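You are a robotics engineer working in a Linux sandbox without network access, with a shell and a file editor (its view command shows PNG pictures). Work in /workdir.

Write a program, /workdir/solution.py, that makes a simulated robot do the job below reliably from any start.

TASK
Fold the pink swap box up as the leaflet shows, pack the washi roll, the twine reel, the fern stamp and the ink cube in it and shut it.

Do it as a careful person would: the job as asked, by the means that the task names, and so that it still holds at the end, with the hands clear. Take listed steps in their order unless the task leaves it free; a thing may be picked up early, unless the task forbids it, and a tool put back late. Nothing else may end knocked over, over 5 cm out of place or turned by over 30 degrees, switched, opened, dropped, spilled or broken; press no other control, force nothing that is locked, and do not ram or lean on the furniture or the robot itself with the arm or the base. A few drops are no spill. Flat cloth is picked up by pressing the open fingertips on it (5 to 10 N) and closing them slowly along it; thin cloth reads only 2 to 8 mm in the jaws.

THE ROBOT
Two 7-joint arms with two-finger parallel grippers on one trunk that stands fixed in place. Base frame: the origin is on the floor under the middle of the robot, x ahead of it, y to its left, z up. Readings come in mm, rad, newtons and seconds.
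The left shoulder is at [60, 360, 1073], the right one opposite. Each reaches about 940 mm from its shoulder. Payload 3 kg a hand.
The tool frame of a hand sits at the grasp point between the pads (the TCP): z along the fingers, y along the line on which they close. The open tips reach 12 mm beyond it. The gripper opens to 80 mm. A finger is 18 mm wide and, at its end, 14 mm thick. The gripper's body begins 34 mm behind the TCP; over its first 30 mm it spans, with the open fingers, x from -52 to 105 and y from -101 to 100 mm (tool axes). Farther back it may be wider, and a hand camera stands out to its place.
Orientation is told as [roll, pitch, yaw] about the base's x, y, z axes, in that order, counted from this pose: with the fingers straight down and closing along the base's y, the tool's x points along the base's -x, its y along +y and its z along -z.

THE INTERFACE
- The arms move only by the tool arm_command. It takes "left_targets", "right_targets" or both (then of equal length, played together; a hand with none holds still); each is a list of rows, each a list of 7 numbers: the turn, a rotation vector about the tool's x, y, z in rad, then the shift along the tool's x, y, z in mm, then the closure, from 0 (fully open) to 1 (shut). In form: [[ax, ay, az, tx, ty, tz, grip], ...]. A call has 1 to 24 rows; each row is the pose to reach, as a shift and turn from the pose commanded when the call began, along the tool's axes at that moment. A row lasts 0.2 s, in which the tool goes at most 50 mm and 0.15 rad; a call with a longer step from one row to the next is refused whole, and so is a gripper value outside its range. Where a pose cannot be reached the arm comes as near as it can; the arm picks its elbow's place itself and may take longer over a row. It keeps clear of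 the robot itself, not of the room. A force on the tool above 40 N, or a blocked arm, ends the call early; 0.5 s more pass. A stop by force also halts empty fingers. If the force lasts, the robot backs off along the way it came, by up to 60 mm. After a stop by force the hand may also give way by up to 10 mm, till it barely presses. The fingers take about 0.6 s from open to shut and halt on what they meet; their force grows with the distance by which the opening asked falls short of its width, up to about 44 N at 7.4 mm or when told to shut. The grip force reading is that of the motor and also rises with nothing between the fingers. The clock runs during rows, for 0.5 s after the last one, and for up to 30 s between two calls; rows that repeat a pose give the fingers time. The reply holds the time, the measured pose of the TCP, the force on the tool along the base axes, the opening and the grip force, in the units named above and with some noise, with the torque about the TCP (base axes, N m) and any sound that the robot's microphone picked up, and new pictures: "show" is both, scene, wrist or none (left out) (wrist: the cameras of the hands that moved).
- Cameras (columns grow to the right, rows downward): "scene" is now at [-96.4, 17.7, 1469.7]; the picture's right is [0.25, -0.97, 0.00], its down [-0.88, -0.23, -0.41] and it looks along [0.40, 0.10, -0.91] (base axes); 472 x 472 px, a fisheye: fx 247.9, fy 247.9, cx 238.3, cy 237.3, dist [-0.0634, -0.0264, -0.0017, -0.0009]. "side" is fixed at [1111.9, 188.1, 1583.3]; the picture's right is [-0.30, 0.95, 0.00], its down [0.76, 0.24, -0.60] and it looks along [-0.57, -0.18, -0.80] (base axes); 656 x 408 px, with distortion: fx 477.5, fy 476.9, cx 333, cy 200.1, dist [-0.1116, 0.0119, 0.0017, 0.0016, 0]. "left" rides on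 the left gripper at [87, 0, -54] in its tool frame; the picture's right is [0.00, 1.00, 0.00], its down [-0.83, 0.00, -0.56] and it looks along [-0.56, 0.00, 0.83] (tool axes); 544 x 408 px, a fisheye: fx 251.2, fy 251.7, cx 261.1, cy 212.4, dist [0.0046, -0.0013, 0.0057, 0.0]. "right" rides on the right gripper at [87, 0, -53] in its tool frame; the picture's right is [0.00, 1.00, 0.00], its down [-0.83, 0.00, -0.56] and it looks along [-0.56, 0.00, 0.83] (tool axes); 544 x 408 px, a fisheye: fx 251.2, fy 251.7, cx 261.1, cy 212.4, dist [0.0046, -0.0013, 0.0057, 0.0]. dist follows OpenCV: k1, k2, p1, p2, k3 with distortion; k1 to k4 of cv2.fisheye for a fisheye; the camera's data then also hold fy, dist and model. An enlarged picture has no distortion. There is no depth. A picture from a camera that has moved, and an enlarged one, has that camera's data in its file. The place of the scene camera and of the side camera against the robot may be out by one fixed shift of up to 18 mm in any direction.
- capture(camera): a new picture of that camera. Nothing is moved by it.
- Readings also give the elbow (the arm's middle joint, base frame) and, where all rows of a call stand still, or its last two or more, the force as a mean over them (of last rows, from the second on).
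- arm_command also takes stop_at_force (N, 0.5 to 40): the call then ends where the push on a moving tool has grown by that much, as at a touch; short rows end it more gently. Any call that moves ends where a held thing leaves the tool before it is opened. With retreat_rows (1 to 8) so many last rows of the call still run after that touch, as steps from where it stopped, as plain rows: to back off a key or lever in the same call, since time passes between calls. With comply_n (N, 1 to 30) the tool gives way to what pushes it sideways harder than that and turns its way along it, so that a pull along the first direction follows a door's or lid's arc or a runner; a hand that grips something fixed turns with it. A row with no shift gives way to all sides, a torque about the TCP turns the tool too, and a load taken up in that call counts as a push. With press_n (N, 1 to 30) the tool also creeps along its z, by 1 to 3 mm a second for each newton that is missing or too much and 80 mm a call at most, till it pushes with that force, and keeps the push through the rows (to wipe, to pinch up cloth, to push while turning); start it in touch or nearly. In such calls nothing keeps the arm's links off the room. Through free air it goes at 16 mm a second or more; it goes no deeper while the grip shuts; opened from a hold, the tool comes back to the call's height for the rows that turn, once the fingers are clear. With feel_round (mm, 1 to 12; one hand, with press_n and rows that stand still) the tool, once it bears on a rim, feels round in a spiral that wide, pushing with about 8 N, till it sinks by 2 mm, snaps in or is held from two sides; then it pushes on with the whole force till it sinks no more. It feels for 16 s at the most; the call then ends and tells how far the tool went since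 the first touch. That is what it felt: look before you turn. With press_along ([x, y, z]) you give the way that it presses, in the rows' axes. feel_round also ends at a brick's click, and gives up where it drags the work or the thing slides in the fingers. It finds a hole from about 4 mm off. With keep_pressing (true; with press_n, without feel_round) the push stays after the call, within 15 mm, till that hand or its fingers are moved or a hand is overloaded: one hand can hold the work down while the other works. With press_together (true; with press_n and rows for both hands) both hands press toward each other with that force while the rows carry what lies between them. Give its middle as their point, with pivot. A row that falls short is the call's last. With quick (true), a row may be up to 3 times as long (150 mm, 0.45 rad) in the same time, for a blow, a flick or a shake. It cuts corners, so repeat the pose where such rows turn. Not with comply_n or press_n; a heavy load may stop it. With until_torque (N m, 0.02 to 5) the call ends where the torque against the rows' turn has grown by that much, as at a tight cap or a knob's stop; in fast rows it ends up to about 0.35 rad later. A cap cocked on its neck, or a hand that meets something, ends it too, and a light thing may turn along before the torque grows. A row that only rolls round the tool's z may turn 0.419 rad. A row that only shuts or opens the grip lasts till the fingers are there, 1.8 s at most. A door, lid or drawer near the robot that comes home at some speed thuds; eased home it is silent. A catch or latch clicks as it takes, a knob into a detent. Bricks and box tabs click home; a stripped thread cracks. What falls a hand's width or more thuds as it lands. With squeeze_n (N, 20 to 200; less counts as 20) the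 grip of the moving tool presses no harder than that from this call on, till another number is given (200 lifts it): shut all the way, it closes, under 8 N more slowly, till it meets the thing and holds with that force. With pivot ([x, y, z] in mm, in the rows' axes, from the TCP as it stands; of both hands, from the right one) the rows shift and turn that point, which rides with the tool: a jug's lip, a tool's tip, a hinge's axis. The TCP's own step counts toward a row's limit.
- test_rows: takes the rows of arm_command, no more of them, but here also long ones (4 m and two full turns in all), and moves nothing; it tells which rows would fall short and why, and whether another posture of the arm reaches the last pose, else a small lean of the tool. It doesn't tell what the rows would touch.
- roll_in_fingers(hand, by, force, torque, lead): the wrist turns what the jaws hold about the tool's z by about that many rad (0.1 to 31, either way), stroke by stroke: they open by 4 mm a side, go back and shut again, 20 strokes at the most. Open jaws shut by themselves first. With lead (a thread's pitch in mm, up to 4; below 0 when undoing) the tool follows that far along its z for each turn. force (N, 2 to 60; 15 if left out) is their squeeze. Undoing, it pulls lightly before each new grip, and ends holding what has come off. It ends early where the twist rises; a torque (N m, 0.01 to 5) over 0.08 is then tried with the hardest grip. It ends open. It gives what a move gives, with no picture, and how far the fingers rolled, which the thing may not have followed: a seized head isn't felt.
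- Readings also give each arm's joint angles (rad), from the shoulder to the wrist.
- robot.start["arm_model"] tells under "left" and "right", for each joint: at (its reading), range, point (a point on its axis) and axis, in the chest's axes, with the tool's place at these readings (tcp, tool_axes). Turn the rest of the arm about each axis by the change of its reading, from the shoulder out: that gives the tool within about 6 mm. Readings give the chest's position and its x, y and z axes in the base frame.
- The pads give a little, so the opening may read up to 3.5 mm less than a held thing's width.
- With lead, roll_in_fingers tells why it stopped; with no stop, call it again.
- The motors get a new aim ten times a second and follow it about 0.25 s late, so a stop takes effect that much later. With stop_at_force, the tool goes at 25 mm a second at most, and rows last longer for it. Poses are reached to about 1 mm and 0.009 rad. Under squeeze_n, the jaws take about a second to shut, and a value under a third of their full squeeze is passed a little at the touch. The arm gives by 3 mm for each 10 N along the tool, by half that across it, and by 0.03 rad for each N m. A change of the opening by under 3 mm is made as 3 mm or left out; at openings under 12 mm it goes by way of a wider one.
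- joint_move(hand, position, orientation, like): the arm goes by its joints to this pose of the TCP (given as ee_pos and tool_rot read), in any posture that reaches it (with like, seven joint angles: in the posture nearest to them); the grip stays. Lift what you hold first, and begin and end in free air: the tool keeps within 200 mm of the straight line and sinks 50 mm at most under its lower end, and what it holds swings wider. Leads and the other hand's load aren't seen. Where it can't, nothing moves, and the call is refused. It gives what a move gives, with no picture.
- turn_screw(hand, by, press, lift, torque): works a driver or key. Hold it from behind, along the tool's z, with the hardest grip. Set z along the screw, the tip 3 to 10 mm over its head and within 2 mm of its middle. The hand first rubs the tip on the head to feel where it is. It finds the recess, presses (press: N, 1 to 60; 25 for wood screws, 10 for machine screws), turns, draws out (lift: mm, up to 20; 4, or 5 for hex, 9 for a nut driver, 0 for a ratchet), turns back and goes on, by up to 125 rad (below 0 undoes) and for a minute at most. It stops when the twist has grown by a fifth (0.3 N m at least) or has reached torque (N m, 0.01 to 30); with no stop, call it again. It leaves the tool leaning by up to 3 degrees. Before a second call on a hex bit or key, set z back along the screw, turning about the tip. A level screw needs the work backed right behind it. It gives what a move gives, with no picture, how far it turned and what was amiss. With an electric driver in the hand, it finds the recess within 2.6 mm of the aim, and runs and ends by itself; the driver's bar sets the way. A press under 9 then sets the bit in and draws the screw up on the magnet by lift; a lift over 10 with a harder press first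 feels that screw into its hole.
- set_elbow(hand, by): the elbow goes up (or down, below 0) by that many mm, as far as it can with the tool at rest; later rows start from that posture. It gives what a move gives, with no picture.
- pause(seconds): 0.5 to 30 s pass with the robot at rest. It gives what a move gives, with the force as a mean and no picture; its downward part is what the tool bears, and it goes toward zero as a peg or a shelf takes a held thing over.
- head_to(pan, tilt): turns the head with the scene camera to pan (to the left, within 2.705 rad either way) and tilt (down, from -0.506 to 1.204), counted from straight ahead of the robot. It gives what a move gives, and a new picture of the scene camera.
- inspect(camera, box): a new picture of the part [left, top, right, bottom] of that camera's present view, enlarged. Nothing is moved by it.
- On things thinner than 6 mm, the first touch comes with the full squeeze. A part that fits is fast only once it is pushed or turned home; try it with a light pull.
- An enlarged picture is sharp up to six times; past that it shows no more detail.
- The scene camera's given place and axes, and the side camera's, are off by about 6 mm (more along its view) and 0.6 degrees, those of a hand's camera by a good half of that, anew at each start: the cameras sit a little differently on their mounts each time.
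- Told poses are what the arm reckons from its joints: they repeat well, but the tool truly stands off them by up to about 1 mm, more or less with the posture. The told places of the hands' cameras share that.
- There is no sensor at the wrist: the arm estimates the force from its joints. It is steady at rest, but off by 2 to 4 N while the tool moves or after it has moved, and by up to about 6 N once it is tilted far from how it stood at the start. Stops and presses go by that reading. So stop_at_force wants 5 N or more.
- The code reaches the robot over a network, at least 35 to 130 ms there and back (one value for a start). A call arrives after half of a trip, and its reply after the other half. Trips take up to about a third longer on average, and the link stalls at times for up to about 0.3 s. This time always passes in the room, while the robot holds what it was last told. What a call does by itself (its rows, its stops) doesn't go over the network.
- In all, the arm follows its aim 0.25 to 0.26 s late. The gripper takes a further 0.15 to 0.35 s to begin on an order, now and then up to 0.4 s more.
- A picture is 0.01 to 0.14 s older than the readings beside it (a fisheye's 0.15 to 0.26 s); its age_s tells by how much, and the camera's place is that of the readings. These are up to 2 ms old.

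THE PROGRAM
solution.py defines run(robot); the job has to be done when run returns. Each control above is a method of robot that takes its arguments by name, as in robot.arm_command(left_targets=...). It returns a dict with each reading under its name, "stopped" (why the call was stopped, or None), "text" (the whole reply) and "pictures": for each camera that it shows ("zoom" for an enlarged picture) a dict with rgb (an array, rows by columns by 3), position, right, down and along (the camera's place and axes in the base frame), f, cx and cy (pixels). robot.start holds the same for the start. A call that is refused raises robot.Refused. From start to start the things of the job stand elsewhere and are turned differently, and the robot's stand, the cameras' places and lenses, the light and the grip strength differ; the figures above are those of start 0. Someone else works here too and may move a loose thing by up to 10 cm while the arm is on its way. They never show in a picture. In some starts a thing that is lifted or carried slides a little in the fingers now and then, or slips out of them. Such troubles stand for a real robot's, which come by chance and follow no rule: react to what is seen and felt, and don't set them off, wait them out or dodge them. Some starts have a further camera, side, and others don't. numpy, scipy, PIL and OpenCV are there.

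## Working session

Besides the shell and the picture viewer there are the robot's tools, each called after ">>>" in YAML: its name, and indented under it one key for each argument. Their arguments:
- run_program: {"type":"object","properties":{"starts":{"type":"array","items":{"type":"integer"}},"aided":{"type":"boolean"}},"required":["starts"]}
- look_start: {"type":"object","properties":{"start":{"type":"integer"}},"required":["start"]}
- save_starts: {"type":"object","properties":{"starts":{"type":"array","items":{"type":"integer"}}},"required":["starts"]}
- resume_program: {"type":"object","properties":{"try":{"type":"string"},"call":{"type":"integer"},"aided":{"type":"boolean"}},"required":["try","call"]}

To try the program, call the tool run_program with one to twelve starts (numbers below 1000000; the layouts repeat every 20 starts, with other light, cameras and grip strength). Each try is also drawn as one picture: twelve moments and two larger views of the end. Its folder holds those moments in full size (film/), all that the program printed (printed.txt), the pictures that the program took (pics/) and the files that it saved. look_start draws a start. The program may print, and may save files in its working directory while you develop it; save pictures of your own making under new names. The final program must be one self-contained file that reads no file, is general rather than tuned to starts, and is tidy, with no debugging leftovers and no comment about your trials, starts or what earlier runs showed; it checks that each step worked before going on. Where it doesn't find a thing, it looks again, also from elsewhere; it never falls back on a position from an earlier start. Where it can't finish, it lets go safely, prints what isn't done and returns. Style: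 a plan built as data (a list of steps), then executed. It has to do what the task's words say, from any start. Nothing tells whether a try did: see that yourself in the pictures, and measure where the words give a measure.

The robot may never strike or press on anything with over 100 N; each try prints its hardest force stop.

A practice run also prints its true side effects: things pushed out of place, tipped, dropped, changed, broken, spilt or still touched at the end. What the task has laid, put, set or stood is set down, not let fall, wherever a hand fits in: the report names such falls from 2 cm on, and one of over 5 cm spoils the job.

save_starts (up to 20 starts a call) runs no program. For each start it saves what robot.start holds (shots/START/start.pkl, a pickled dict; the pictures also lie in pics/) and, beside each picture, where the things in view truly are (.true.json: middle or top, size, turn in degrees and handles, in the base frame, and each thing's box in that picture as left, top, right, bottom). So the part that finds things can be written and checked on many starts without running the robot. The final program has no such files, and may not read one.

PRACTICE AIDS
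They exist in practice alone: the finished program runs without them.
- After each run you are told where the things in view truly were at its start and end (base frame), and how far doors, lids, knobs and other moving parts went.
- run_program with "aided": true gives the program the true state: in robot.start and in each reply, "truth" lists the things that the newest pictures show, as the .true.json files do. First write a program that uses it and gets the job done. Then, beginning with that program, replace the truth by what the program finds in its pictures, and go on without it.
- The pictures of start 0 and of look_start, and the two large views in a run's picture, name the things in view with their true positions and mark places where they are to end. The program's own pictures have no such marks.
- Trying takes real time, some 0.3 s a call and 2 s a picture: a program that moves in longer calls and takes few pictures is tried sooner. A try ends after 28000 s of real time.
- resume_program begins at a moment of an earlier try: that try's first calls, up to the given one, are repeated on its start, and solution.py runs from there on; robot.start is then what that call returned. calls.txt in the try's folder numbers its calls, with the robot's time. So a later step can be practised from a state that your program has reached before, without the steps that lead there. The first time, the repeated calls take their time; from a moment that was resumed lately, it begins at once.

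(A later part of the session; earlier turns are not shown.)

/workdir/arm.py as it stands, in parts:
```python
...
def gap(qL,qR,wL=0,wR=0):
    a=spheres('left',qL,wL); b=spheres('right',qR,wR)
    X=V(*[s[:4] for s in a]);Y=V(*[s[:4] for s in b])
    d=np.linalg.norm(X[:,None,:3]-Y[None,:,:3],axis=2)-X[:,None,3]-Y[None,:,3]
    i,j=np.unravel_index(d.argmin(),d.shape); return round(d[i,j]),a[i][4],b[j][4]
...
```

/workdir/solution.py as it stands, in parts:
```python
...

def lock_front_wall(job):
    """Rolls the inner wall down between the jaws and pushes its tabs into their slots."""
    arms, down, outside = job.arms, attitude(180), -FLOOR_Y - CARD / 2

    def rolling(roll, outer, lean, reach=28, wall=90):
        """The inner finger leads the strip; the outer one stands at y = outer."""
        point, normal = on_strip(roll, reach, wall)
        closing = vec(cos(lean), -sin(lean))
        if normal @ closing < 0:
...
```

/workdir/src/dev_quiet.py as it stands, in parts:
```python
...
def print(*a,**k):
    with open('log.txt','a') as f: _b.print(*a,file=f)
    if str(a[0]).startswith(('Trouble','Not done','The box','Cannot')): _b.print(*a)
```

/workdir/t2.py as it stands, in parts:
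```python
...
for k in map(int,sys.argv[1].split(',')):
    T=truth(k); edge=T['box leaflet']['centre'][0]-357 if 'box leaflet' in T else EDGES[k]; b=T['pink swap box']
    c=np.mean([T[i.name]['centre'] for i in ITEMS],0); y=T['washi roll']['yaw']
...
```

>>> run_program:
  starts: [126,123,144,135]
  aided: true

```text
start 126: the program ran to its end; ended at 286 s after 163 calls; force stops 0; side effects: none; picture: runs/056_start126/film.png
truly, at the start (base frame, mm): pink swap box middle [524.0, 225.0, 761.0], turned -1.0 degrees; washi roll middle [458.0, -81.0, 774.0], turned -20.0 degrees; pink swap box inside top [524.0, 227.0, 763.0], turned -1.0 degrees; twine reel middle [533.0, -108.0, 779.0], turned -20.0 degrees; fern stamp middle [431.0, -156.0, 775.0], turned -16.0 degrees; ink cube middle [506.0, -183.0, 774.0], turned -25.0 degrees; pink swap box right side middle [620.0, 224.0, 761.0], turned to 0.0 degrees (shut 90.0, open 0.0); box leaflet middle [715.0, 350.0, 883.0], turned -90.0 degrees; pink swap box front wall middle [523.0, 125.0, 761.0], turned to -0.0 degrees (shut 90.0, open 0.0); pink swap box right front ear middle [618.0, 121.0, 761.0], turned to -0.0 degrees (shut 90.0, open 0.0); pink swap box right back ear middle [621.0, 324.0, 761.0], turned to 0.0 degrees (shut 90.0, open 0.0); pink swap box back wall middle [526.0, 326.0, 761.0], turned to -0.0 degrees (shut 90.0, open 0.0); pink swap box wall top middle [522.0, 100.0, 761.0], turned to 0.0 degrees (shut 90.0, open 0.0); pink swap box left side middle [428.0, 227.0, 761.0], turned to 0.0 degrees (shut 90.0, open 0.0); pink swap box inner wall middle [522.0, 75.0, 761.0], turned to 0.0 degrees (shut 90.0, open 0.0); pink swap box left front ear middle [427.0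, 124.0, 761.0], turned to -0.0 degrees (shut 90.0, open 0.0)
truly, at the end (base frame, mm): pink swap box middle [393.0, 185.0, 761.0], turned 1.0 degrees; washi roll middle [458.0, -81.0, 774.0], turned -20.0 degrees; pink swap box inside top [393.0, 187.0, 763.0], turned 1.0 degrees; twine reel middle [533.0, -108.0, 779.0], turned -20.0 degrees; fern stamp middle [431.0, -156.0, 775.0], turned -16.0 degrees; ink cube middle [506.0, -183.0, 774.0], turned -25.0 degrees; pink swap box inner wall middle [394.0, 35.0, 762.0], turned to 0.0 degrees (shut 90.0, open 0.0); pink swap box right lid wing middle [477.0, 385.0, 762.0], turned to 0.0 degrees (shut 90.0, open 0.0); pink swap box wall top middle [394.0, 59.0, 762.0], turned to 0.1 degrees (shut 90.0, open 0.0); pink swap box right front ear middle [470.0, 83.0, 783.0], turned to 0.1 degrees (shut 90.0, open 0.0); pink swap box front wall middle [394.0, 84.0, 762.0], turned to 0.0 degrees (shut 90.0, open 0.0); pink swap box lid middle [391.0, 381.0, 761.0], turned to 0.0 degrees (shut 90.0, open 0.0); pink swap box lid flap middle [390.0, 472.0, 762.0], turned to 0.0 degrees (shut 90.0, open 0.0); pink swap box right back ear middle [468.0, 286.0, 783.0], turned to 0.0 degrees (shut 90.0, open 0.0); pink swap box left front ear middle [298.0, 81.0, 762.0], turned to 0.0 degrees (shut 90.0, open 0.0); cream goods tray middle [482.0, -132.0, 766.0], turned -20.0 degrees
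truly, parts that move: pink swap box right side turns from 90 (shut) to 0 (open) degrees: 0 at the start, 0 to 140.9 on the way, 83.9 at the end; pink swap box front wall turns from 90 (shut) to 0 (open) degrees: -0 at the start, -0 to 5 on the way, 0 at the end; pink swap box right front ear turns from 90 (shut) to 0 (open) degrees: -0 at the start, -13.7 to 3.1 on the way, 0.1 at the end; pink swap box right back ear turns from 90 (shut) to 0 (open) degrees: 0 at the start, -13.7 to 0 on the way, 0 at the end; pink swap box back wall turns from 90 (shut) to 0 (open) degrees: -0 at the start, -1.2 to -0 on the way, -0 at the end; pink swap box wall top turns from 90 (shut) to 0 (open) degrees: 0 at the start, 0 to 0.1 on the way, 0.1 at the end; pink swap box left side turns from 90 (shut) to 0 (open) degrees: 0 at the start, 0 to 0 on the way, 0 at the end; pink swap box inner wall turns from 90 (shut) to 0 (open) degrees: 0 at the start, 0 to 0 on the way, 0 at the end
Trouble in "fold the near side up": a pose is out of reach
Trouble in "fold the near side up": a pose is out of reach
Trouble in "fold the near side up": a pose is out of reach
Not done: fold the near side up; fold the front ears in; bring the back ears within reach; fold the back ears in; square the sides; bring the front to the edge of the table; raise the front wall; roll the front wall over and lock it; bring the lid within reach; raise the back wall; keep the lid at the edge of the table; fold the far wing in; fold the tuck in; fold the near wing in; move the box onto the table; pack the washi roll; pack the twine reel; pack the fern stamp; pack the ink cube; move the box between the hands; bring the lid over, wings inside; shut the lid, tuck inside

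start 123: the program ran to its end; ended at 970 s after 557 calls; force stops 0; side effects: none; picture: runs/056_start123/film.png
truly, at the start (base frame, mm): pink swap box middle [725.0, 220.0, 761.0], turned -1.0 degrees; washi roll middle [655.0, -88.0, 774.0], turned 4.0 degrees; pink swap box inside top [725.0, 221.0, 763.0], turned -1.0 degrees; twine reel middle [735.0, -82.0, 779.0], turned 4.0 degrees; fern stamp middle [661.0, -168.0, 775.0], turned 8.0 degrees; ink cube middle [741.0, -162.0, 774.0], turned -1.0 degrees; pink swap box left side middle [630.0, 221.0, 761.0], turned to 0.0 degrees (shut 90.0, open 0.0); pink swap box left back ear middle [631.0, 321.0, 761.0], turned to 0.0 degrees (shut 90.0, open 0.0); pink swap box left front ear middle [628.0, 118.0, 761.0], turned to -0.0 degrees (shut 90.0, open 0.0); pink swap box back wall middle [727.0, 320.0, 761.0], turned to -0.0 degrees (shut 90.0, open 0.0); pink swap box front wall middle [724.0, 119.0, 761.0], turned to -0.0 degrees (shut 90.0, open 0.0); cream goods tray middle [698.0, -125.0, 766.0], turned 4.0 degrees; pink swap box wall top middle [723.0, 94.0, 761.0], turned to 0.0 degrees (shut 90.0, open 0.0); pink swap box inner wall middle [723.0, 69.0, 761.0], turned to 0.0 degrees (shut 90.0, open 0.0); pink swap box left lid wing middle [642.0, 420.0, 761.0], turned to 0.0 degrees (shut 90.0, open 0.0); pink swap box right side middle [821.0, 218.0, 761.0], turned to 0.0 degrees (shut 90.0, open 0.0)
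truly, at the end (base frame, mm): pink swap box middle [635.0, 129.0, 761.0], turned -4.0 degrees; washi roll middle [608.0, 168.0, 773.0], turned 62.0 degrees; pink swap box inside top [635.0, 131.0, 763.0], turned -4.0 degrees; twine reel middle [668.0, 165.0, 778.0], turned -65.0 degrees; fern stamp middle [663.0, 102.0, 774.0], turned -4.0 degrees; ink cube middle [603.0, 109.0, 773.0], turned -95.0 degrees; pink swap box wall top middle [630.0, 53.0, 805.0], turned to 84.8 degrees (shut 90.0, open 0.0); pink swap box front wall middle [630.0, 50.0, 783.0], turned to 89.3 degrees (shut 90.0, open 0.0); pink swap box inner wall middle [630.0, 57.0, 784.0], turned to 94.2 degrees (shut 90.0, open 0.0); pink swap box lid flap middle [630.0, 62.0, 782.0], turned to 94.9 degrees (shut 90.0, open 0.0); pink swap box right front ear middle [677.0, 50.0, 783.0], turned to 89.5 degrees (shut 90.0, open 0.0); pink swap box left front ear middle [583.0, 56.0, 783.0], turned to 89.5 degrees (shut 90.0, open 0.0); cream goods tray middle [698.0, -124.0, 766.0], turned 4.0 degrees; pink swap box lid middle [635.0, 133.0, 802.0], turned to 91.4 degrees (shut 90.0, open 0.0); pink swap box back wall middle [640.0, 208.0, 783.0], turned to 90.6 degrees (shut 90.0, open 0.0); pink swap box right back ear middle [690.0, 201.0, 783.0], turned to 90.0 degrees (shut 90.0, open 0.0)
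truly, parts that move: pink swap box left side turns from 90 (shut) to 0 (open) degrees: 0 at the start, 0 to 140.4 on the way, 89.3 at the end; pink swap box left back ear turns from 90 (shut) to 0 (open) degrees: 0 at the start, -12.6 to 154.3 on the way, 90.4 at the end; pink swap box left front ear turns from 90 (shut) to 0 (open) degrees: -0 at the start, -12.6 to 154.3 on the way, 89.5 at the end; pink swap box back wall turns from 90 (shut) to 0 (open) degrees: -0 at the start, -1.1 to 90.6 on the way, 90.6 at the end; pink swap box front wall turns from 90 (shut) to 0 (open) degrees: -0 at the start, -0 to 90.9 on the way, 89.3 at the end; pink swap box wall top turns from 90 (shut) to 0 (open) degrees: 0 at the start, 0 to 97.8 on the way, 84.8 at the end; pink swap box inner wall turns from 90 (shut) to 0 (open) degrees: 0 at the start, 0 to 107.1 on the way, 94.2 at the end; pink swap box left lid wing turns from 90 (shut) to 0 (open) degrees: 0 at the start, 0 to 111.6 on the way, 87.4 at the end
The box is folded, packed and shut.

start 144: the program ran to its end; ended at 590 s after 323 calls; force stops 2, the hardest at 40 N; side effects: none; picture: runs/056_start144/film.png
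truly, at the start (base frame, mm): pink swap box middle [580.0, 232.0, 761.0], turned 25.0 degrees; washi roll middle [595.0, -53.0, 774.0], turned -81.0 degrees; pink swap box inside top [580.0, 234.0, 763.0], turned 25.0 degrees; twine reel middle [608.0, -132.0, 779.0], turned -81.0 degrees; fern stamp middle [516.0, -66.0, 775.0], turned -77.0 degrees; ink cube middle [529.0, -145.0, 774.0], turned -86.0 degrees; pink swap box left side middle [494.0, 192.0, 761.0], turned to 0.0 degrees (shut 90.0, open 0.0); pink swap box left back ear middle [451.0, 282.0, 761.0], turned to 0.0 degrees (shut 90.0, open 0.0); pink swap box back wall middle [538.0, 323.0, 761.0], turned to -0.0 degrees (shut 90.0, open 0.0); cream goods tray middle [562.0, -99.0, 766.0], turned -81.0 degrees; pink swap box left front ear middle [537.0, 98.0, 761.0], turned to -0.0 degrees (shut 90.0, open 0.0); pink swap box front wall middle [623.0, 141.0, 761.0], turned to -0.0 degrees (shut 90.0, open 0.0); pink swap box wall top middle [634.0, 118.0, 761.0], turned to -0.0 degrees (shut 90.0, open 0.0); pink swap box right side middle [667.0, 273.0, 761.0], turned to -0.0 degrees (shut 90.0, open 0.0); pink swap box right back ear middle [624.0, 363.0, 761.0], turned to 0.0 degrees (shut 90.0, open 0.0); pink swap box left lid wing middle [418.0, 376.0, 761.0], turned to 0.0 degrees (shut 90.0, open 0.0)
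truly, at the end (base frame, mm): pink swap box middle [490.0, 240.0, 762.0], turned 2.0 degrees; washi roll middle [595.0, -53.0, 774.0], turned -81.0 degrees; pink swap box inside top [490.0, 241.0, 763.0], turned 2.0 degrees; twine reel middle [608.0, -132.0, 779.0], turned -81.0 degrees; fern stamp middle [516.0, -66.0, 775.0], turned -77.0 degrees; ink cube middle [529.0, -145.0, 774.0], turned -86.0 degrees; pink swap box wall top middle [494.0, 135.0, 799.0], turned to 50.6 degrees (shut 90.0, open 0.0); pink swap box inner wall middle [493.0, 156.0, 810.0], turned to 56.0 degrees (shut 90.0, open 0.0); pink swap box lid middle [484.0, 436.0, 761.0], turned to 0.0 degrees (shut 90.0, open 0.0); pink swap box lid flap middle [481.0, 527.0, 762.0], turned to 0.0 degrees (shut 90.0, open 0.0); pink swap box front wall middle [493.0, 147.0, 779.0], turned to 52.2 degrees (shut 90.0, open 0.0); pink swap box right front ear middle [543.0, 164.0, 787.0], turned to 87.4 degrees (shut 90.0, open 0.0); pink swap box left front ear middle [442.0, 162.0, 787.0], turned to 88.0 degrees (shut 90.0, open 0.0); pink swap box right lid wing middle [570.0, 441.0, 762.0], turned to 0.3 degrees (shut 90.0, open 0.0); pink swap box left lid wing middle [398.0, 436.0, 762.0], turned to 0.0 degrees (shut 90.0, open 0.0); pink swap box back wall middle [487.0, 340.0, 761.0], turned to -0.0 degrees (shut 90.0, open 0.0)
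truly, parts that move: pink swap box left side turns from 90 (shut) to 0 (open) degrees: 0 at the start, 0 to 140.5 on the way, 81.9 at the end; pink swap box left back ear turns from 90 (shut) to 0 (open) degrees: 0 at the start, -12.8 to 152.9 on the way, 89.6 at the end; pink swap box back wall turns from 90 (shut) to 0 (open) degrees: -0 at the start, -1.1 to 1.4 on the way, -0 at the end; pink swap box left front ear turns from 90 (shut) to 0 (open) degrees: -0 at the start, -12.8 to 150.9 on the way, 88 at the end; pink swap box front wall turns from 90 (shut) to 0 (open) degrees: -0 at the start, -0 to 90.6 on the way, 52.2 at the end; pink swap box wall top turns from 90 (shut) to 0 (open) degrees: -0 at the start, -0 to 97.8 on the way, 50.6 at the end; pink swap box right side turns from 90 (shut) to 0 (open) degrees: -0 at the start, -0 to 138.1 on the way, 81.9 at the end; pink swap box right back ear turns from 90 (shut) to 0 (open) degrees: 0 at the start, -7.7 to 153.1 on the way, 89.5 at the end
Trouble in "roll the front wall over and lock it": stopped in row 5 (right hand): the force on the tool passed its limit at 40 N (the readings are from after the stop); the commanded pose is now the measured one
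Trouble in "roll the front wall over and lock it": stopped in row 3 (right hand): the force on the tool passed its limit at 40 N (the readings are from after the stop); the commanded pose is now the measured one
Not done: roll the front wall over and lock it; bring the lid within reach; raise the back wall; keep the lid at the edge of the table; fold the far wing in; fold the tuck in; fold the near wing in; move the box onto the table; pack the washi roll; pack the twine reel; pack the fern stamp; pack the ink cube; move the box between the hands; bring the lid over, wings inside; shut the lid, tuck inside

start 135: the program ran to its end; ended at 251 s after 146 calls; force stops 0; side effects: none; picture: runs/056_start135/film.png
truly, at the start (base frame, mm): pink swap box middle [629.0, 235.0, 761.0], turned 2.0 degrees; washi roll middle [680.0, -1.0, 774.0], turned -92.0 degrees; pink swap box inside top [629.0, 237.0, 763.0], turned 2.0 degrees; twine reel middle [677.0, -81.0, 779.0], turned -92.0 degrees; fern stamp middle [600.0, 2.0, 775.0], turned -88.0 degrees; ink cube middle [597.0, -78.0, 774.0], turned -97.0 degrees; pink swap box left back ear middle [530.0, 332.0, 761.0], turned to 0.0 degrees (shut 90.0, open 0.0); pink swap box back wall middle [625.0, 336.0, 761.0], turned to -0.0 degrees (shut 90.0, open 0.0); pink swap box left side middle [533.0, 232.0, 761.0], turned to 0.0 degrees (shut 90.0, open 0.0); pink swap box left lid wing middle [535.0, 431.0, 761.0], turned to 0.0 degrees (shut 90.0, open 0.0); pink swap box lid middle [621.0, 431.0, 761.0], turned to 0.0 degrees (shut 90.0, open 0.0); pink swap box right back ear middle [720.0, 339.0, 761.0], turned to 0.0 degrees (shut 90.0, open 0.0); pink swap box right side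 middle [724.0, 239.0, 761.0], turned to 0.0 degrees (shut 90.0, open 0.0); pink swap box left front ear middle [537.0, 129.0, 761.0], turned to -0.0 degrees (shut 90.0, open 0.0); pink swap box front wall middle [633.0, 134.0, 761.0], turned to -0.0 degrees (shut 90.0, open 0.0); pink swap box right lid wing middle [707.0, 437.0, 761.0], turned to 0.0 degrees (shut 90.0, open 0.0)
truly, at the end (base frame, mm): pink swap box middle [545.0, 254.0, 762.0], turned 1.0 degrees; washi roll middle [680.0, -1.0, 774.0], turned -92.0 degrees; pink swap box inside top [545.0, 256.0, 763.0], turned 1.0 degrees; twine reel middle [677.0, -81.0, 779.0], turned -92.0 degrees; fern stamp middle [600.0, 2.0, 775.0], turned -88.0 degrees; ink cube middle [597.0, -78.0, 774.0], turned -97.0 degrees; pink swap box inner wall middle [547.0, 104.0, 762.0], turned to -0.0 degrees (shut 90.0, open 0.0); pink swap box lid middle [543.0, 451.0, 761.0], turned to 0.0 degrees (shut 90.0, open 0.0); pink swap box lid flap middle [542.0, 542.0, 762.0], turned to 0.0 degrees (shut 90.0, open 0.0); pink swap box wall top middle [546.0, 129.0, 762.0], turned to 0.1 degrees (shut 90.0, open 0.0); pink swap box right front ear middle [622.0, 152.0, 783.0], turned to -0.2 degrees (shut 90.0, open 0.0); pink swap box front wall middle [546.0, 154.0, 762.0], turned to 0.1 degrees (shut 90.0, open 0.0); pink swap box right lid wing middle [629.0, 454.0, 762.0], turned to 0.0 degrees (shut 90.0, open 0.0); pink swap box left lid wing middle [457.0, 452.0, 762.0], turned to 0.0 degrees (shut 90.0, open 0.0); pink swap box left front ear middle [451.0, 150.0, 762.0], turned to 0.0 degrees (shut 90.0, open 0.0); pink swap box right back ear middle [620.0, 355.0, 783.0], turned to -0.3 degrees (shut 90.0,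 open 0.0)
truly, parts that move: pink swap box left back ear turns from 90 (shut) to 0 (open) degrees: 0 at the start, 0 to 0 on the way, 0 at the end; pink swap box back wall turns from 90 (shut) to 0 (open) degrees: -0 at the start, -1.1 to -0 on the way, -0 at the end; pink swap box left side turns from 90 (shut) to 0 (open) degrees: 0 at the start, 0 to 0 on the way, 0 at the end; pink swap box left lid wing turns from 90 (shut) to 0 (open) degrees: 0 at the start, 0 to 0 on the way, 0 at the end; pink swap box lid turns from 90 (shut) to 0 (open) degrees: 0 at the start, 0 to 0 on the way, 0 at the end; pink swap box right back ear turns from 90 (shut) to 0 (open) degrees: 0 at the start, -12.8 to 0 on the way, -0.3 at the end; pink swap box right side turns from 90 (shut) to 0 (open) degrees: 0 at the start, 0 to 140.5 on the way, 83.6 at the end; pink swap box left front ear turns from 90 (shut) to 0 (open) degrees: -0 at the start, -0 to -0 on the way, 0 at the end
Trouble in "fold the near side up": a pose is out of reach
Trouble in "fold the near side up": a pose is out of reach
Trouble in "fold the near side up": a pose is out of reach
Not done: fold the near side up; fold the front ears in; bring the back ears within reach; fold the back ears in; square the sides; bring the front to the edge of the table; raise the front wall; roll the front wall over and lock it; bring the lid within reach; raise the back wall; keep the lid at the edge of the table; fold the far wing in; fold the tuck in; fold the near wing in; move the box onto the table; pack the washi roll; pack the twine reel; pack the fern stamp; pack the ink cube; move the box between the hands; bring the lid over, wings inside; shut the lid, tuck inside
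```

```bash
cd /workdir; cut -c1-230 runs/056_start123/log.txt; for k in 126 135; do grep -E '!!|edge 3|edge 5|calib|OVERR' runs/056_start$k/log.txt | cut -c1-330 | head -5; done
```

```text
0 find the blank and the table
   calib from [20.   5.6  0.9] err [-0.3 -0.5  0. ] z 763.0 [ 3.9  3.5  8.1  0.1  0.1 -0.2] [3.4 0.3 0.7 0.2 0.5 0.4] [-1.9 -0.8 10.4  0.1  0.3 -0.5]
   calib from [-0.3 -0.5  0. ] err [-0.2 -0.2  0.1] z 760.1 [ 3.7  1.9 10.6  0.1  0.1 -0.2] [ 3.  -1.   3.3  0.2  0.4  0.5] [-1.   0.6 12.7  0.1  0.3 -0.5]
51 find the goods
   edge 550.8 0.0
   v2 goods 128 w 0.88 [0.3 0.5] t 0.85 [-0.7  0. ] f 0.87 [0.3 1. ] 1 i 0.83 [-0.7  1. ] 2
   tray_end -34
   v3 [725.8 219.2  -0.9] [ 0.2 -0.1  0.2] fit 0.91 1s 
62 bring the blank to the edge of the table
   v4 [611.  176.2  -2.4] [ 0.4 -0.1  0.1] fit 0.96 1s 
   v5 [595.5 169.7  -1.8] [ 0.2 -0.3 -0. ] fit 0.96 1s 
120 fold the far side up
   v6 [590.7 171.7   1.5] [ 0.7 -0.3 -0.7] fit 0.97 3s far_side=83 far_front_ear=1(-0) far_back_ear=0(-0)
171 fold the near side up
   v7 [598.  170.6   3.9] [0.  0.7 0.3] fit 0.96 4s near_side=83 near_front_ear=1(-1) near_back_ear=2
226 fold the front ears in
   v8 [599.1 170.6   3.9] [ 0.1 -0.1 -0.4] fit 0.95 4s far_side=71 near_side=71 far_front_ear=81(82) near_front_ear=87(91)
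278 fold the back ears in
   v9 [600.6 171.8   4.1] [ 0.6  0.4 -0.3] fit 0.93 4s far_side=73 near_side=71 far_back_ear=88 near_back_ear=93
331 square the sides
   v10 [601.5 172.4   4.1] [ 0.5  0.4 -0.3] fit 0.94 2s far_side=84 near_side=84
363 bring the front to the edge of the table
   v11 [591.1 171.7   0.7] [ 0.1  0.1 -0. ] fit 0.94 1s 
394 raise the front wall
   v12 [592.1 172.    0.6] [ 0.1  0.  -0.1] fit 0.83 3s front_wall=47(48) wall_top=47(40) inner_wall=2(10)
432 roll the front wall over and lock it
   v13 [592.4 171.8   0.5] [ 0.1  0.8 -0. ] fit 0.83 5s front_wall=88(89) wall_top=85(89) inner_wall=90(90) far_side=89 near_side=90 far_front_ear=81(90)
499 bring the lid within reach
   v14 [592.8  71.3  -0.1] [-0.2  0.3 -0.1] fit 0.88 1s far_front_ear=81(90)
523 raise the back wall
   v15 [593.   71.2  -0.4] [0.1 0.2 0.1] fit 0.89 2s back_wall=7 lid=5(6) far_front_ear=81(90)
580 fold the far wing in
   v16 [592.4  72.4  -0.4] [0.6 0.4 0.1] fit 0.92 3s back_wall=8 lid=5(6) far_front_ear=81(90) far_wing=56(54)
622 fold the tuck in
   v17 [589.7  71.5  -0.8] [ 0.7  0.5 -0.1] fit 0.85 3s back_wall=9 lid=5(6) tuck=98(95) far_front_ear=81(90)
676 fold the near wing in
   v18 [592.   78.1  -0.6] [ 0.2  0.1 -0.1] fit 0.85 4s back_wall=9 lid=4(6) tuck=90(90) far_front_ear=81(90) near_wing=56(55)
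717 move the box onto the table
   v19 [633.1  63.8  -0. ] [ 0.1  0.8 -0. ] fit 0.82 2s back_wall=9 lid=5(6) far_front_ear=81(90)
740 pack the washi roll
   v20 goods 0 w 0.91 [-22.7  16.5]
   v21 goods 0 w 0.86 [-1.2 -0.5]
   v22 goods 0 w 0.88 [-0.2  0. ]
   v23 goods 0 w 0.85 [ 1.6 -1.2]
   v24 [633.6  64.2   0. ] [ 0.4  0.2 -0.5] fit 0.83 1s far_front_ear=81(90)
771 pack the twine reel
   v25 goods 0 t 0.85 [-0.7 -2. ]
   v26 goods 0 t 0.70 [-2.9  0.2]
   v27 [633.4  64.1  -0. ] [ 0.3  0.1 -0.5] fit 0.84 1s far_front_ear=81(90)
797 pack the fern stamp
   v28 goods 0 f 0.82 [-1.7  2. ] -0
   v29 goods 0 f 0.75 [-2.1  2.1] 0
   v30 [633.6  64.2   0. ] [-0.4  0.2  0. ] fit 0.83 1s far_front_ear=81(90)
826 pack the ink cube
   v31 goods 0 i 0.85 [-1.2 -2.5] -0
   v32 goods 0 i 0.72 [-1.9  2.2] 0
   v33 [633.7  64.1   0.1] [-0.3  0.1  0.1] fit 0.83 1s far_front_ear=81(90)
855 move the box between the hands
   v34 [632.  135.9   0.1] [ 0.  -0.1  0.1] fit 0.82 2s back_wall=9 lid=5(7) far_front_ear=81(90)
876 bring the lid over, wings inside
   v35 [636.  134.9  -3.7] [-0.   0.2 -0.1] fit 0.72 5s back_wall=90(91) lid=63(62) far_front_ear=81(90) far_wing=96(86) near_wing=87
   OVERRIDE ['far wing']
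931 shut the lid, tuck inside
   stray 104
   v37 [634.9 129.3  -3.9] [-0.1  0.3 -0.3] fit 0.78 3s back_wall=90(91) lid=93(91)
The box is folded, packed and shut.
   calib from [1.  9.8 0.9] err [ 0.5 -1.8  0.2] z 765.0 [ 1.9  8.1  2.5  0.3  0.  -0.3] [-0.5  2.  -4.3  0.7  0.2  0.3] [ 2.7 -2.9  5.1 -0.4 -0.1 -0.2]
   calib from [ 0.5 -1.8  0.2] err [ 0.6 -1.7  0.3] z 759.9 [ 1.6  5.4  6.8  0.3 -0.  -0.2] [-0.9 -0.2  0.1  0.6  0.2  0.4] [ 3.2 -0.2  9.2 -0.4 -0.  -0.1]
   edge 351.6 0.0
   !! fold_flap 1110 ['right hand out of reach, approached as far as the arm can: row 5 (row 5: the arm would meet the other arm; short by 7.0 mm and 0.07 rad)'] [0.83, 0.37, -0.44, 2.5, 0.47, 0.65, -3.16] [0.22, -0.01, 0.74, 2.52, -0.23, 0.55, -0.87]
   !! fold_flap 1110 ['right hand out of reach, approached as far as the arm can: row 5 (row 5: the arm would meet the other arm; short by 14.0 mm and 0.122 rad)'] [0.82, 0.37, -0.43, 2.5, 0.47, 0.65, -3.16] [0.22, 0.0, 0.72, 2.51, -0.22, 0.55, -0.9]
   calib from [1.  5.2 0.3] err [ 0.  -2.2 -0.2] z 762.3 [-1.9  1.9  3.6  0.3  0.1 -0.1] [ 2.9  2.5 -2.1  0.2  0.3  0.1] [-7.8 -0.9  8.1 -0.3 -0.6 -0.7]
   calib from [ 0.  -2.2 -0.2] err [ 0.1 -2.2 -0.1] z 760.1 [-2.1  0.7  5.5  0.3  0.  -0.1] [ 2.8  1.6 -0.1  0.2  0.3  0.1] [-9.1  0.2  9.5 -0.3 -0.6 -0.7]
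   edge 501.1 0.0
   !! fold_flap 1110 ['right hand out of reach, approached as far as the arm can: row 7 (row 7: the arm would meet the other arm; short by 8.0 mm and 0.07 rad)'] [-0.04, 0.58, 0.17, 2.06, -0.08, 0.82, -2.96] [0.44, 0.37, 0.44, 2.04, -0.52, 0.68, -0.99]
   !! fold_flap 1110 ['right hand out of reach, approached as far as the arm can: row 6 (row 6: the arm would meet the other arm; short by 10.0 mm and 0.087 rad)'] [-0.05, 0.58, 0.17, 2.05, -0.08, 0.83, -2.96] [0.43, 0.39, 0.44, 2.0, -0.48, 0.7, -0.99]
```

```bash
cd /workdir; sed -n 1110p solution.py; cat fake.py | sed -n 1,200p | grep -n -A22 "^def spheres"; grep -n -A10 "^def gap" fake.py; grep -A22 "== fold the near side" runs/056_start135/trace.txt | cut -c1-150 | head -14; cut -c1-200 runs/056_start144/log.txt | tail -22
```

```text
        job.fly(hand, (outside[0] - 25, -100, CRUISE), start, width=0)
== fold the near side up
181.4 fold_flap:1108 l [ 30.6  36.7 149.2] F[-1.9  1.   1.5] w67.0 
182.5 fold_flap:1108 l [30.4 37.3 59.1] F[-0.4  2.7  1.6] w67.0 
184.0 fold_flap:1108 l [29.7 36.3 11. ] F[-0.4  2.6  0.7] w67.0 
185.7 fold_flap:1108 l [29.8 36.8  5.9] F[-0.5  0.7  0.7] w67.0 stopped in row 6 (left hand): the force on the tool changed by as much
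187.6 fold_flap:1108 l [30.9 36.6  5.6] F[-8.8  1.6 23.4] w67.0 
189.8 fold_flap:1110 r [ -70.4 -147.9  155.4] F[-1.  -1.1  0.5] w43.0 right hand out of reach, approached as far as the arm can: row 7 (row 7: the arm
191.5 let_go:925 l [ 30.5  37.  141.5] F[-1.  -0.5  0.6] w67.0 
193.3 let_go:924 r [ -69.7 -147.7  155. ] F[-0.2 -0.1  0.5] w53.0 
194.2 stand_back:907 l [ 30.5  37.1 149.5] F[-0.3  0.   1.4] w67.0 
198.3 stand_back:909 l [ -0.7 239.8 160.9] F[0.  0.2 1.4] w80.0 
200.2 stand_back:909 r [  -0.7 -181.2  160.5] F[-0.9 -1.7 -1.3] w79.6 
208.1 fold_flap:1108 l [ 29.5  36.4 150. ] F[ 1.6  1.2 -1.4] w67.0 
209.2 fold_flap:1108 l [30.2 37.1 59.9] F[-1.2 -0.1 -0.4] w67.0 
   v5 [491.8 204.7   0.8] [ 0.4 -0.3 -0.3] fit 0.93 1s 
130 fold the far side up
   v6 [486.5 207.4   4.5] [ 0.6 -0.5 -0. ] fit 0.93 3s far_side=82 far_front_ear=1(-0) far_back_ear=2(-0)
182 fold the near side up
   v7 [494.7 207.1   6.5] [ 0.7 -0.2 -0.1] fit 0.94 3s near_side=83 near_front_ear=0(-1) near_back_ear=1
238 fold the front ears in
   v8 [494.8 207.2   6.6] [ 0.8  0.  -0. ] fit 0.94 4s far_side=70 near_side=72 far_front_ear=85(87) near_front_ear=87(88)
291 fold the back ears in
   v9 [495.2 208.4   6.6] [ 0.2 -0.3  0.1] fit 0.89 4s far_side=71 near_side=71 far_back_ear=90 near_back_ear=91
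344 square the sides
   v10 [495.5 209.1   6.6] [ 0.5 -0.1 -0.7] fit 0.90 2s far_side=83 near_side=84
377 bring the front to the edge of the table
   v11 [488.6 204.7   2.2] [ 0.2  0.7 -0.3] fit 0.89 1s 
410 raise the front wall
   v12 [490.  204.9   2.2] [ 0.  -0.1  0.1] fit 0.90 3s front_wall=46(47) wall_top=50(42) inner_wall=-1(10)
449 roll the front wall over and lock it
   v13 [489.6 204.9   2. ] [ 0.6 -0.1 -0.2] fit 0.83 5s front_wall=51(52) wall_top=52(54) inner_wall=61(61) far_side=84 near_side=84
Trouble in "roll the front wall over and lock it": stopped in row 5 (right hand): the force on the tool passed its limit at 40 N (the readings are from after the stop); the commanded pose is now the m
   v14 [490.4 228.9   1.7] [ 0.8  0.9 -0.1] fit 0.81 4s front_wall=50(52) wall_top=52(52) inner_wall=56(57) far_side=82 near_side=82
Trouble in "roll the front wall over and lock it": stopped in row 3 (right hand): the force on the tool passed its limit at 40 N (the readings are from after the stop); the commanded pose is now the m
   v15 [490.8 240.2   1.6] [ 0.5  0.2 -0.2] fit 0.89 4s front_wall=50(52) wall_top=50(51) inner_wall=56(56) far_side=82 near_side=82
Not done: roll the front wall over and lock it; bring the lid within reach; raise the back wall; keep the lid at the edge of the table; fold the far wing in; fold the tuck in; fold the near wing in; m
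```

```bash
cd /workdir; grep -n "spheres\|def gap" *.py | head -5; for k in 144 123; do grep -A32 "== roll the front" runs/056_start$k/trace.txt | grep lock_front | cut -c1-130 | sed -n '7,26p' | sed 's/lock_front_wall//'; echo; done; grep -n "" solution.py | sed -n '1205,1226p' | cut -c1-60 | head -3
```

```text
arm.py:24:def hand_spheres(w=0):
arm.py:32:def spheres(h,q,w=0):
arm.py:33:    P,A,x,R=fk(h,q); S=[(*(x+R@V(*s[:3])),s[3],s[4]) for s in hand_spheres(w)]
arm.py:40:def gap(qL,qR,wL=0,wR=0):
arm.py:41:    a=spheres('left',qL,wL); b=spheres('right',qR,wR)
465.4 :1217 l [ 12.6 104.7   6.4] F[-4.4 -0.2 14.9] w60.1 
467.1 :1221 r [  -0.2 -150.4   51.1] F[-0.  -1.2  2.2] w50.1 
469.9 :1223 r [   0.1 -122.9   60.9] F[-1.7 -2.4 -0.3] w46.9 
473.5 :1223 r [ -0.1 -77.1  49.8] F[-2.4 -2.5  1.9] w57.5 
475.3 :1223 r [  0.4 -63.8  45.4] F[-1.8 -1.5  3.5] w36.3 
477.1 :1223 r [  0.5 -64.6  33.5] F[-1.2 -0.6  7.6] w33.5 
479.3 :1223 r [  1.  -68.   19.5] F[-0.1 -1.1  5. ] w25.5 stopped in row 6 (right hand): the held thing left the to
481.1 :1226 r [  0.4 -70.3  20. ] F[ 0.3 -1.2  3.4] w20.5 
482.5 :1226 r [  0.5 -70.8  20.4] F[-0.1  0.8  3.1] w19.8 
484.4 :1226 r [  0.4 -72.2  21.7] F[0.1 2.4 3.3] w17.7 
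486.3 :1226 r [  0.3 -72.8  22.7] F[0.7 4.7 3.5] w15.9 
487.7 :1226 r [  0.3 -73.9  23.6] F[0.2 3.2 4.2] w13.3 
489.1 :1228 r [  0.1 -74.7  19.9] F[0.2 2.4 3.8] w12.3 
490.3 :1228 r [  0.1 -74.6  19.9] F[-1.1  1.2  8. ] w12.3 
491.5 :1228 r [  0.1 -74.6  19.9] F[-2.2 -0.1 12.5] w12.3 
492.7 :1228 r [  0.1 -74.4  19.9] F[-3.6 -1.5 16.3] w12.2 
493.9 :1228 r [  0.1 -74.4  19.9] F[-5.7 -3.7 21.2] w12.2 
495.1 :1228 r [  0.1 -74.4  19.9] F[-6.5 -4.7 24.5] w12.2 
496.4 :1228 r [  0.4 -74.3  19.4] F[-7.3 -6.1 27.5] w12.3 
498.7 :1231 r [  0.2 -76.2  20.1] F[0.6 0.7 1.2] w9.4 

447.7 :1217 l [ 11.7 104.3   6.7] F[-4.8 -0.7 14.2] w60.3 
449.3 :1221 r [   0.3 -151.5   51.9] F[-2.4  0.6  2.3] w50.7 
452.0 :1223 r [   0.1 -123.1   60.7] F[-3.3 -1.6  0.6] w47.6 
455.6 :1223 r [ -0.1 -77.1  50.2] F[-1.6 -4.6  3.1] w59.1 
457.4 :1223 r [  0.2 -63.9  46.3] F[-2.9 -2.7  6.6] w36.4 
459.1 :1223 r [  0.4 -64.6  34.1] F[-3.8 -2.2  9.6] w32.8 
461.5 :1223 r [  0.3 -68.4  18.2] F[-3.4  0.   6.5] w23.5 
464.5 :1226 r [  0.3 -71.1  21. ] F[-0.9 -1.4  3.9] w21.0 
465.8 :1226 r [  0.3 -72.6  21.1] F[-1.  -1.2  2.9] w17.5 
467.2 :1226 r [ -0.  -73.3  21.4] F[-0.8  0.6  2.3] w16.0 
469.0 :1226 r [ -0.  -74.5  21.9] F[-0.2  2.3  0.8] w13.2 
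470.9 :1226 r [  0.2 -76.6  22.1] F[-1.6  0.2  0.4] w9.4 
472.2 :1228 r [  0.4 -76.7  21.2] F[-2.5 -1.1  5. ] w9.4 
473.4 :1228 r [  0.4 -76.6  21.1] F[-4.  -2.7  8.6] w9.5 
474.5 :1228 r [  0.5 -76.6  20.3] F[-5.4 -3.2 10.9] w9.7 
475.7 :1228 r [  0.6 -76.5  19.3] F[-5.7 -4.3 12.7] w9.7 heard: click, click
476.9 :1231 r [  0.7 -76.9  20.4] F[-1.4  0.6  0.5] w9.7 
478.8 :1232 r [  0.5 -76.9  20.6] F[-2.7  0.   1. ] w39.6 
480.0 :1233 r [  0.5 -76.7  70. ] F[-2.   0.1  2.4] w39.6 

1205:    arms, down, outside = job.arms, attitude(180), -FLO
1206:
1207:    def rolling(roll, outer, lean, reach=28, wall=90):
```

```bash
cd /workdir; grep -A90 "== roll the front" runs/056_start144/trace.txt | cut -c1-150 | sed -n '27,90p' | grep -v stand_back | sed 's/lock_front_wall//' | head -34; sed -n 20,48p arm.py
```

```text
498.7 :1231 r [  0.2 -76.2  20.1] F[0.6 0.7 1.2] w9.4 
500.5 :1232 r [  0.1 -75.8  21.4] F[-0.8  0.8  2.2] w40.6 
501.7 :1233 r [  0.3 -75.9  69.9] F[0.1 0.2 1.6] w40.4 
503.3 :1236 r [ -20.  -169.8   99.9] F[1.6 0.5 2.6] w40.4 
520.5 :1216 r [  -0.3 -160.7  149.1] F[-1.3  0.1  2. ] w47.1 
521.7 :1216 r [  -0.2 -160.4   99.2] F[ 0.3 -1.6  2.1] w47.1 
523.3 :1217 l [ 12.3 102.8 149.7] F[-0.9  1.3  0.2] w59.8 
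524.5 :1217 l [ 12.1 103.5  60.5] F[-1.4  0.4 -0.3] w59.8 
526.1 :1217 l [ 12.1 104.6  12. ] F[-0.2 -0.2  1. ] w59.8 
527.8 :1217 l [ 11.6 104.7   6.6] F[-0.3  1.1  1.4] w59.8 stopped in row 6 (left hand): the force on the tool changed by as much
529.8 :1217 l [ 11.7 104.6   6.3] F[-3.8 -0.3 14.7] w59.7 
531.4 :1221 r [  -0.4 -151.7   51.9] F[-2.2 -0.9  1.7] w50.1 
534.3 :1223 r [  -1.  -123.1   60.2] F[-1.9 -2.  -0.2] w47.1 
537.9 :1223 r [ -0.9 -77.4  49.8] F[-0.8 -3.4  2.1] w59.1 
539.7 :1223 r [ -0.1 -62.9  52. ] F[-2.5 -4.7 16.4] w35.1 
541.2 :1223 r [  0.1 -62.4  46.8] F[ 0.  -1.6  3.2] w32.1 stopped in row 5 (right hand): the force on the tool passed its limit 
543.0 let_go:925 l [ 11.9 105.  149.4] F[-1.9 -0.   0.1] w59.8 
544.6 let_go:924 r [  0.4 -62.4  47.8] F[ 0.2 -1.1  2.8] w42.0 
546.2 let_go:925 r [  0.5 -62.9 150. ] F[ 0.4 -1.5  1.4] w42.0 
560.4 :1216 r [   0.  -160.2  150. ] F[-1.  -1.5  1.5] w47.1 
561.6 :1216 r [   0.1 -160.8  100.1] F[0.  0.6 3.6] w47.1 
563.2 :1217 l [ 12.4 103.7 149.6] F[-1.5  1.   0. ] w59.8 
564.4 :1217 l [ 12.3 104.3  59.9] F[-0.8  0.9  1.3] w59.8 
566.0 :1217 l [ 12.2 103.8  12.1] F[-0.5  0.3  0.4] w59.8 
567.5 :1217 l [ 11.5 103.7   6.8] F[-0.5  1.7  1. ] w59.8 stopped in row 5 (left hand): the force on the tool changed by as much
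569.5 :1217 l [ 12.1 104.    6.5] F[-4.4  0.3 15.1] w59.5 
571.4 :1221 r [  -1.  -151.3   51.2] F[-1.  -1.4  2. ] w50.1 
574.2 :1223 r [  -0.3 -122.7   60.7] F[-2.1 -0.8  1.4] w47.1 
577.8 :1223 r [ -0.3 -76.6  50.4] F[-0.1 -2.1  3.4] w59.1 
578.9 :1223 r [ -0.5 -73.1  48.6] F[0.2 1.2 2.8] w46.4 stopped in row 3 (right hand): the force on the tool passed its limit 
580.6 let_go:925 l [ 12.  103.7 149.6] F[-1.   0.8 -0.8] w59.8 
582.5 let_go:924 r [ -0.6 -72.9  48.6] F[-0.5  1.3  2.3] w56.4 
584.1 let_go:925 r [ -0.9 -73.2 149.8] F[-1.  -1.4  1. ] w56.4 
        q=np.clip(q+d*min(1,0.3/(abs(d).max()+1e-9)),rg[:,0],rg[:,1])
        if qn is None and abs(e).max()<1e-4: break
    P,A,x,Rx=fk(h,q)
    return q,np.linalg.norm(p-x)+300*Rot.from_matrix(R@Rx.T).magnitude()
def hand_spheres(w=0):
    S=[]
    for y in np.linspace(-86,86,13):
        S+=[(0,y,-50,15,'body'),(0,y,-72,19,'body'),(0,y,-98,20,'body')]
    for s in(-1,1): S+=[(0,s*(w/2+6.7),5,8,'finger'),(0,s*(w/2+12),-10,9,'finger'),(0,s*(w/2+16),-25,10,'finger')]
    S+=[(-40,y,z,13,'lbox') for y in(-6,6) for z in(-54,-74)]+[(93,0,-66,23,'cam'),(60,0,-82,8,'cam')]
    S+=[(0,0,z,45,'wrist') for z in(-150,-175,-200,-225,-250)]+[(0,60,-135,28,'knob'),(0,-60,-125,12,'knob')]
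    return S
def spheres(h,q,w=0):
    P,A,x,R=fk(h,q); S=[(*(x+R@V(*s[:3])),s[3],s[4]) for s in hand_spheres(w)]
    W=P[5]; E=P[3]; j7=x-207*R[:,2]
    S+=[(*(W+A[5]*d),50,'j6') for d in(-45,-20,0,20,45)]+[(*(W+(j7-W)*.5),48,'l6')]
    back=A[4]*np.sign(A[4]@(E-W))
    S+=[(*(W+back*d+A[5]*s*o),r,'fore') for d,o,r in((50,55,35),(100,50,32),(150,45,32),(200,25,40),(250,0,58),(300,0,58)) for s in(-1,1)]
    S+=[(*(E+A[3]*d),60,'elbow') for d in(-50,0,50)]
    return S
def gap(qL,qR,wL=0,wR=0):
    a=spheres('left',qL,wL); b=spheres('right',qR,wR)
    X=V(*[s[:4] for s in a]);Y=V(*[s[:4] for s in b])
    d=np.linalg.norm(X[:,None,:3]-Y[None,:,:3],axis=2)-X[:,None,3]-Y[None,:,3]
    i,j=np.unravel_index(d.argmin(),d.shape); return round(d[i,j]),a[i][4],b[j][4]
def swivel(P):
    S=P[1];W=P[5];E=P[3]; u=(W-S)/np.linalg.norm(W-S); e=(E-S)-((E-S)@u)*u; z=V(0,0,1)-u[2]*u; z/=np.linalg.norm(z); y=np.cross(z,u)
    return np.arctan2(e@y,e@z),u,e
def ik7(h,p,R,q,sw=0.):
```

```bash
cd /workdir; python3 - <<'E'
import fake as F, numpy as np
V=F.V
print(F.gap(V(0.83, 0.37, -0.44, 2.5, 0.47, 0.65, -3.16),V(0.22, -0.01, 0.74, 2.52, -0.23, 0.55, -0.87),68,40))
print(F.gap(V(-0.04, 0.58, 0.17, 2.06, -0.08, 0.82, -2.96),V(0.44, 0.37, 0.44, 2.04, -0.52, 0.68, -0.99),68,40))
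E
sed -i "s/b=T\['pink swap box'\]$/b=T['pink swap box']; edge-=7/; s/15:498,/15:508,/" t2.py; (for k in 0 6 15 4 3; do GAP=45 python3 t2.py $k "near side" 2>&1 | head -12 & done; wait)
```

```text
(41, 'j6', 'body')
(39, 'j6', 'body')
LAYOUT 6 edge 351.0 stations [[391.0, 182.0], [473.0, 182.0], [393.0, 82.0], [481.0, 75.0], [481.0, 147.0]]
   fold the near side up|fold_flap:1110 right gap (33, j6, body)
   fold the near side up|fold_flap:1123 right gap (26, body, cam)
   fold the near side up|fold_flap:1127 right gap (43, j6, cam)
   fold the near side up|fold_flap:1128 left gap (42, j6, cam)
   time 55
LAYOUT 3 edge 551.0 stations [[591.0, 171.0], [591.0, 171.0], [593.0, 71.0], [633.0, 64.0], [633.0, 136.0]]
   fold the near side up|fold_flap:1110 right gap (37, j6, body)
   fold the near side up|fold_flap:1123 right gap (26, body, cam)
   fold the near side up|fold_flap:1127 right gap (37, fore, cam)
   fold the near side up|fold_flap:1128 left gap (43, j6, cam)
   time 55
LAYOUT 0 edge 491.0 stations [[531.0, 170.0], [531.0, 170.0], [533.0, 60.0], [573.0, 60.0], [573.0, 130.0]]
   fold the near side up|fold_flap:1110 right gap (39, j6, body)
   fold the near side up|fold_flap:1123 right gap (26, body, cam)
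   fold the near side up|fold_flap:1127 right gap (42, fore, cam)
   fold the near side up|fold_flap:1128 left gap (44, j6, cam)
   time 55
LAYOUT 15 edge 501 stations [[541.0, 253.0], [541.0, 253.0], [543.0, 153.0], [583.0, 146.0], [583.0, 218.0]]
   fold the near side up|fold_flap:1110 right gap (32, j6, body)
   fold the near side up|fold_flap:1123 right gap (26, body, cam)
   fold the near side up|fold_flap:1127 right gap (35, fore, cam)
   fold the near side up|fold_flap:1128 left gap (40, j6, cam)
   time 55
LAYOUT 4 edge 451.0 stations [[491.0, 203.0], [491.0, 203.0], [493.0, 103.0], [533.0, 96.0], [533.0, 168.0]]
   fold the near side up|fold_flap:1110 right gap (36, j6, body)
   fold the near side up|fold_flap:1123 right gap (26, body, cam)
   fold the near side up|fold_flap:1127 right gap (42, fore, cam)
   fold the near side up|fold_flap:1128 left gap (43, j6, cam)
   time 55
```

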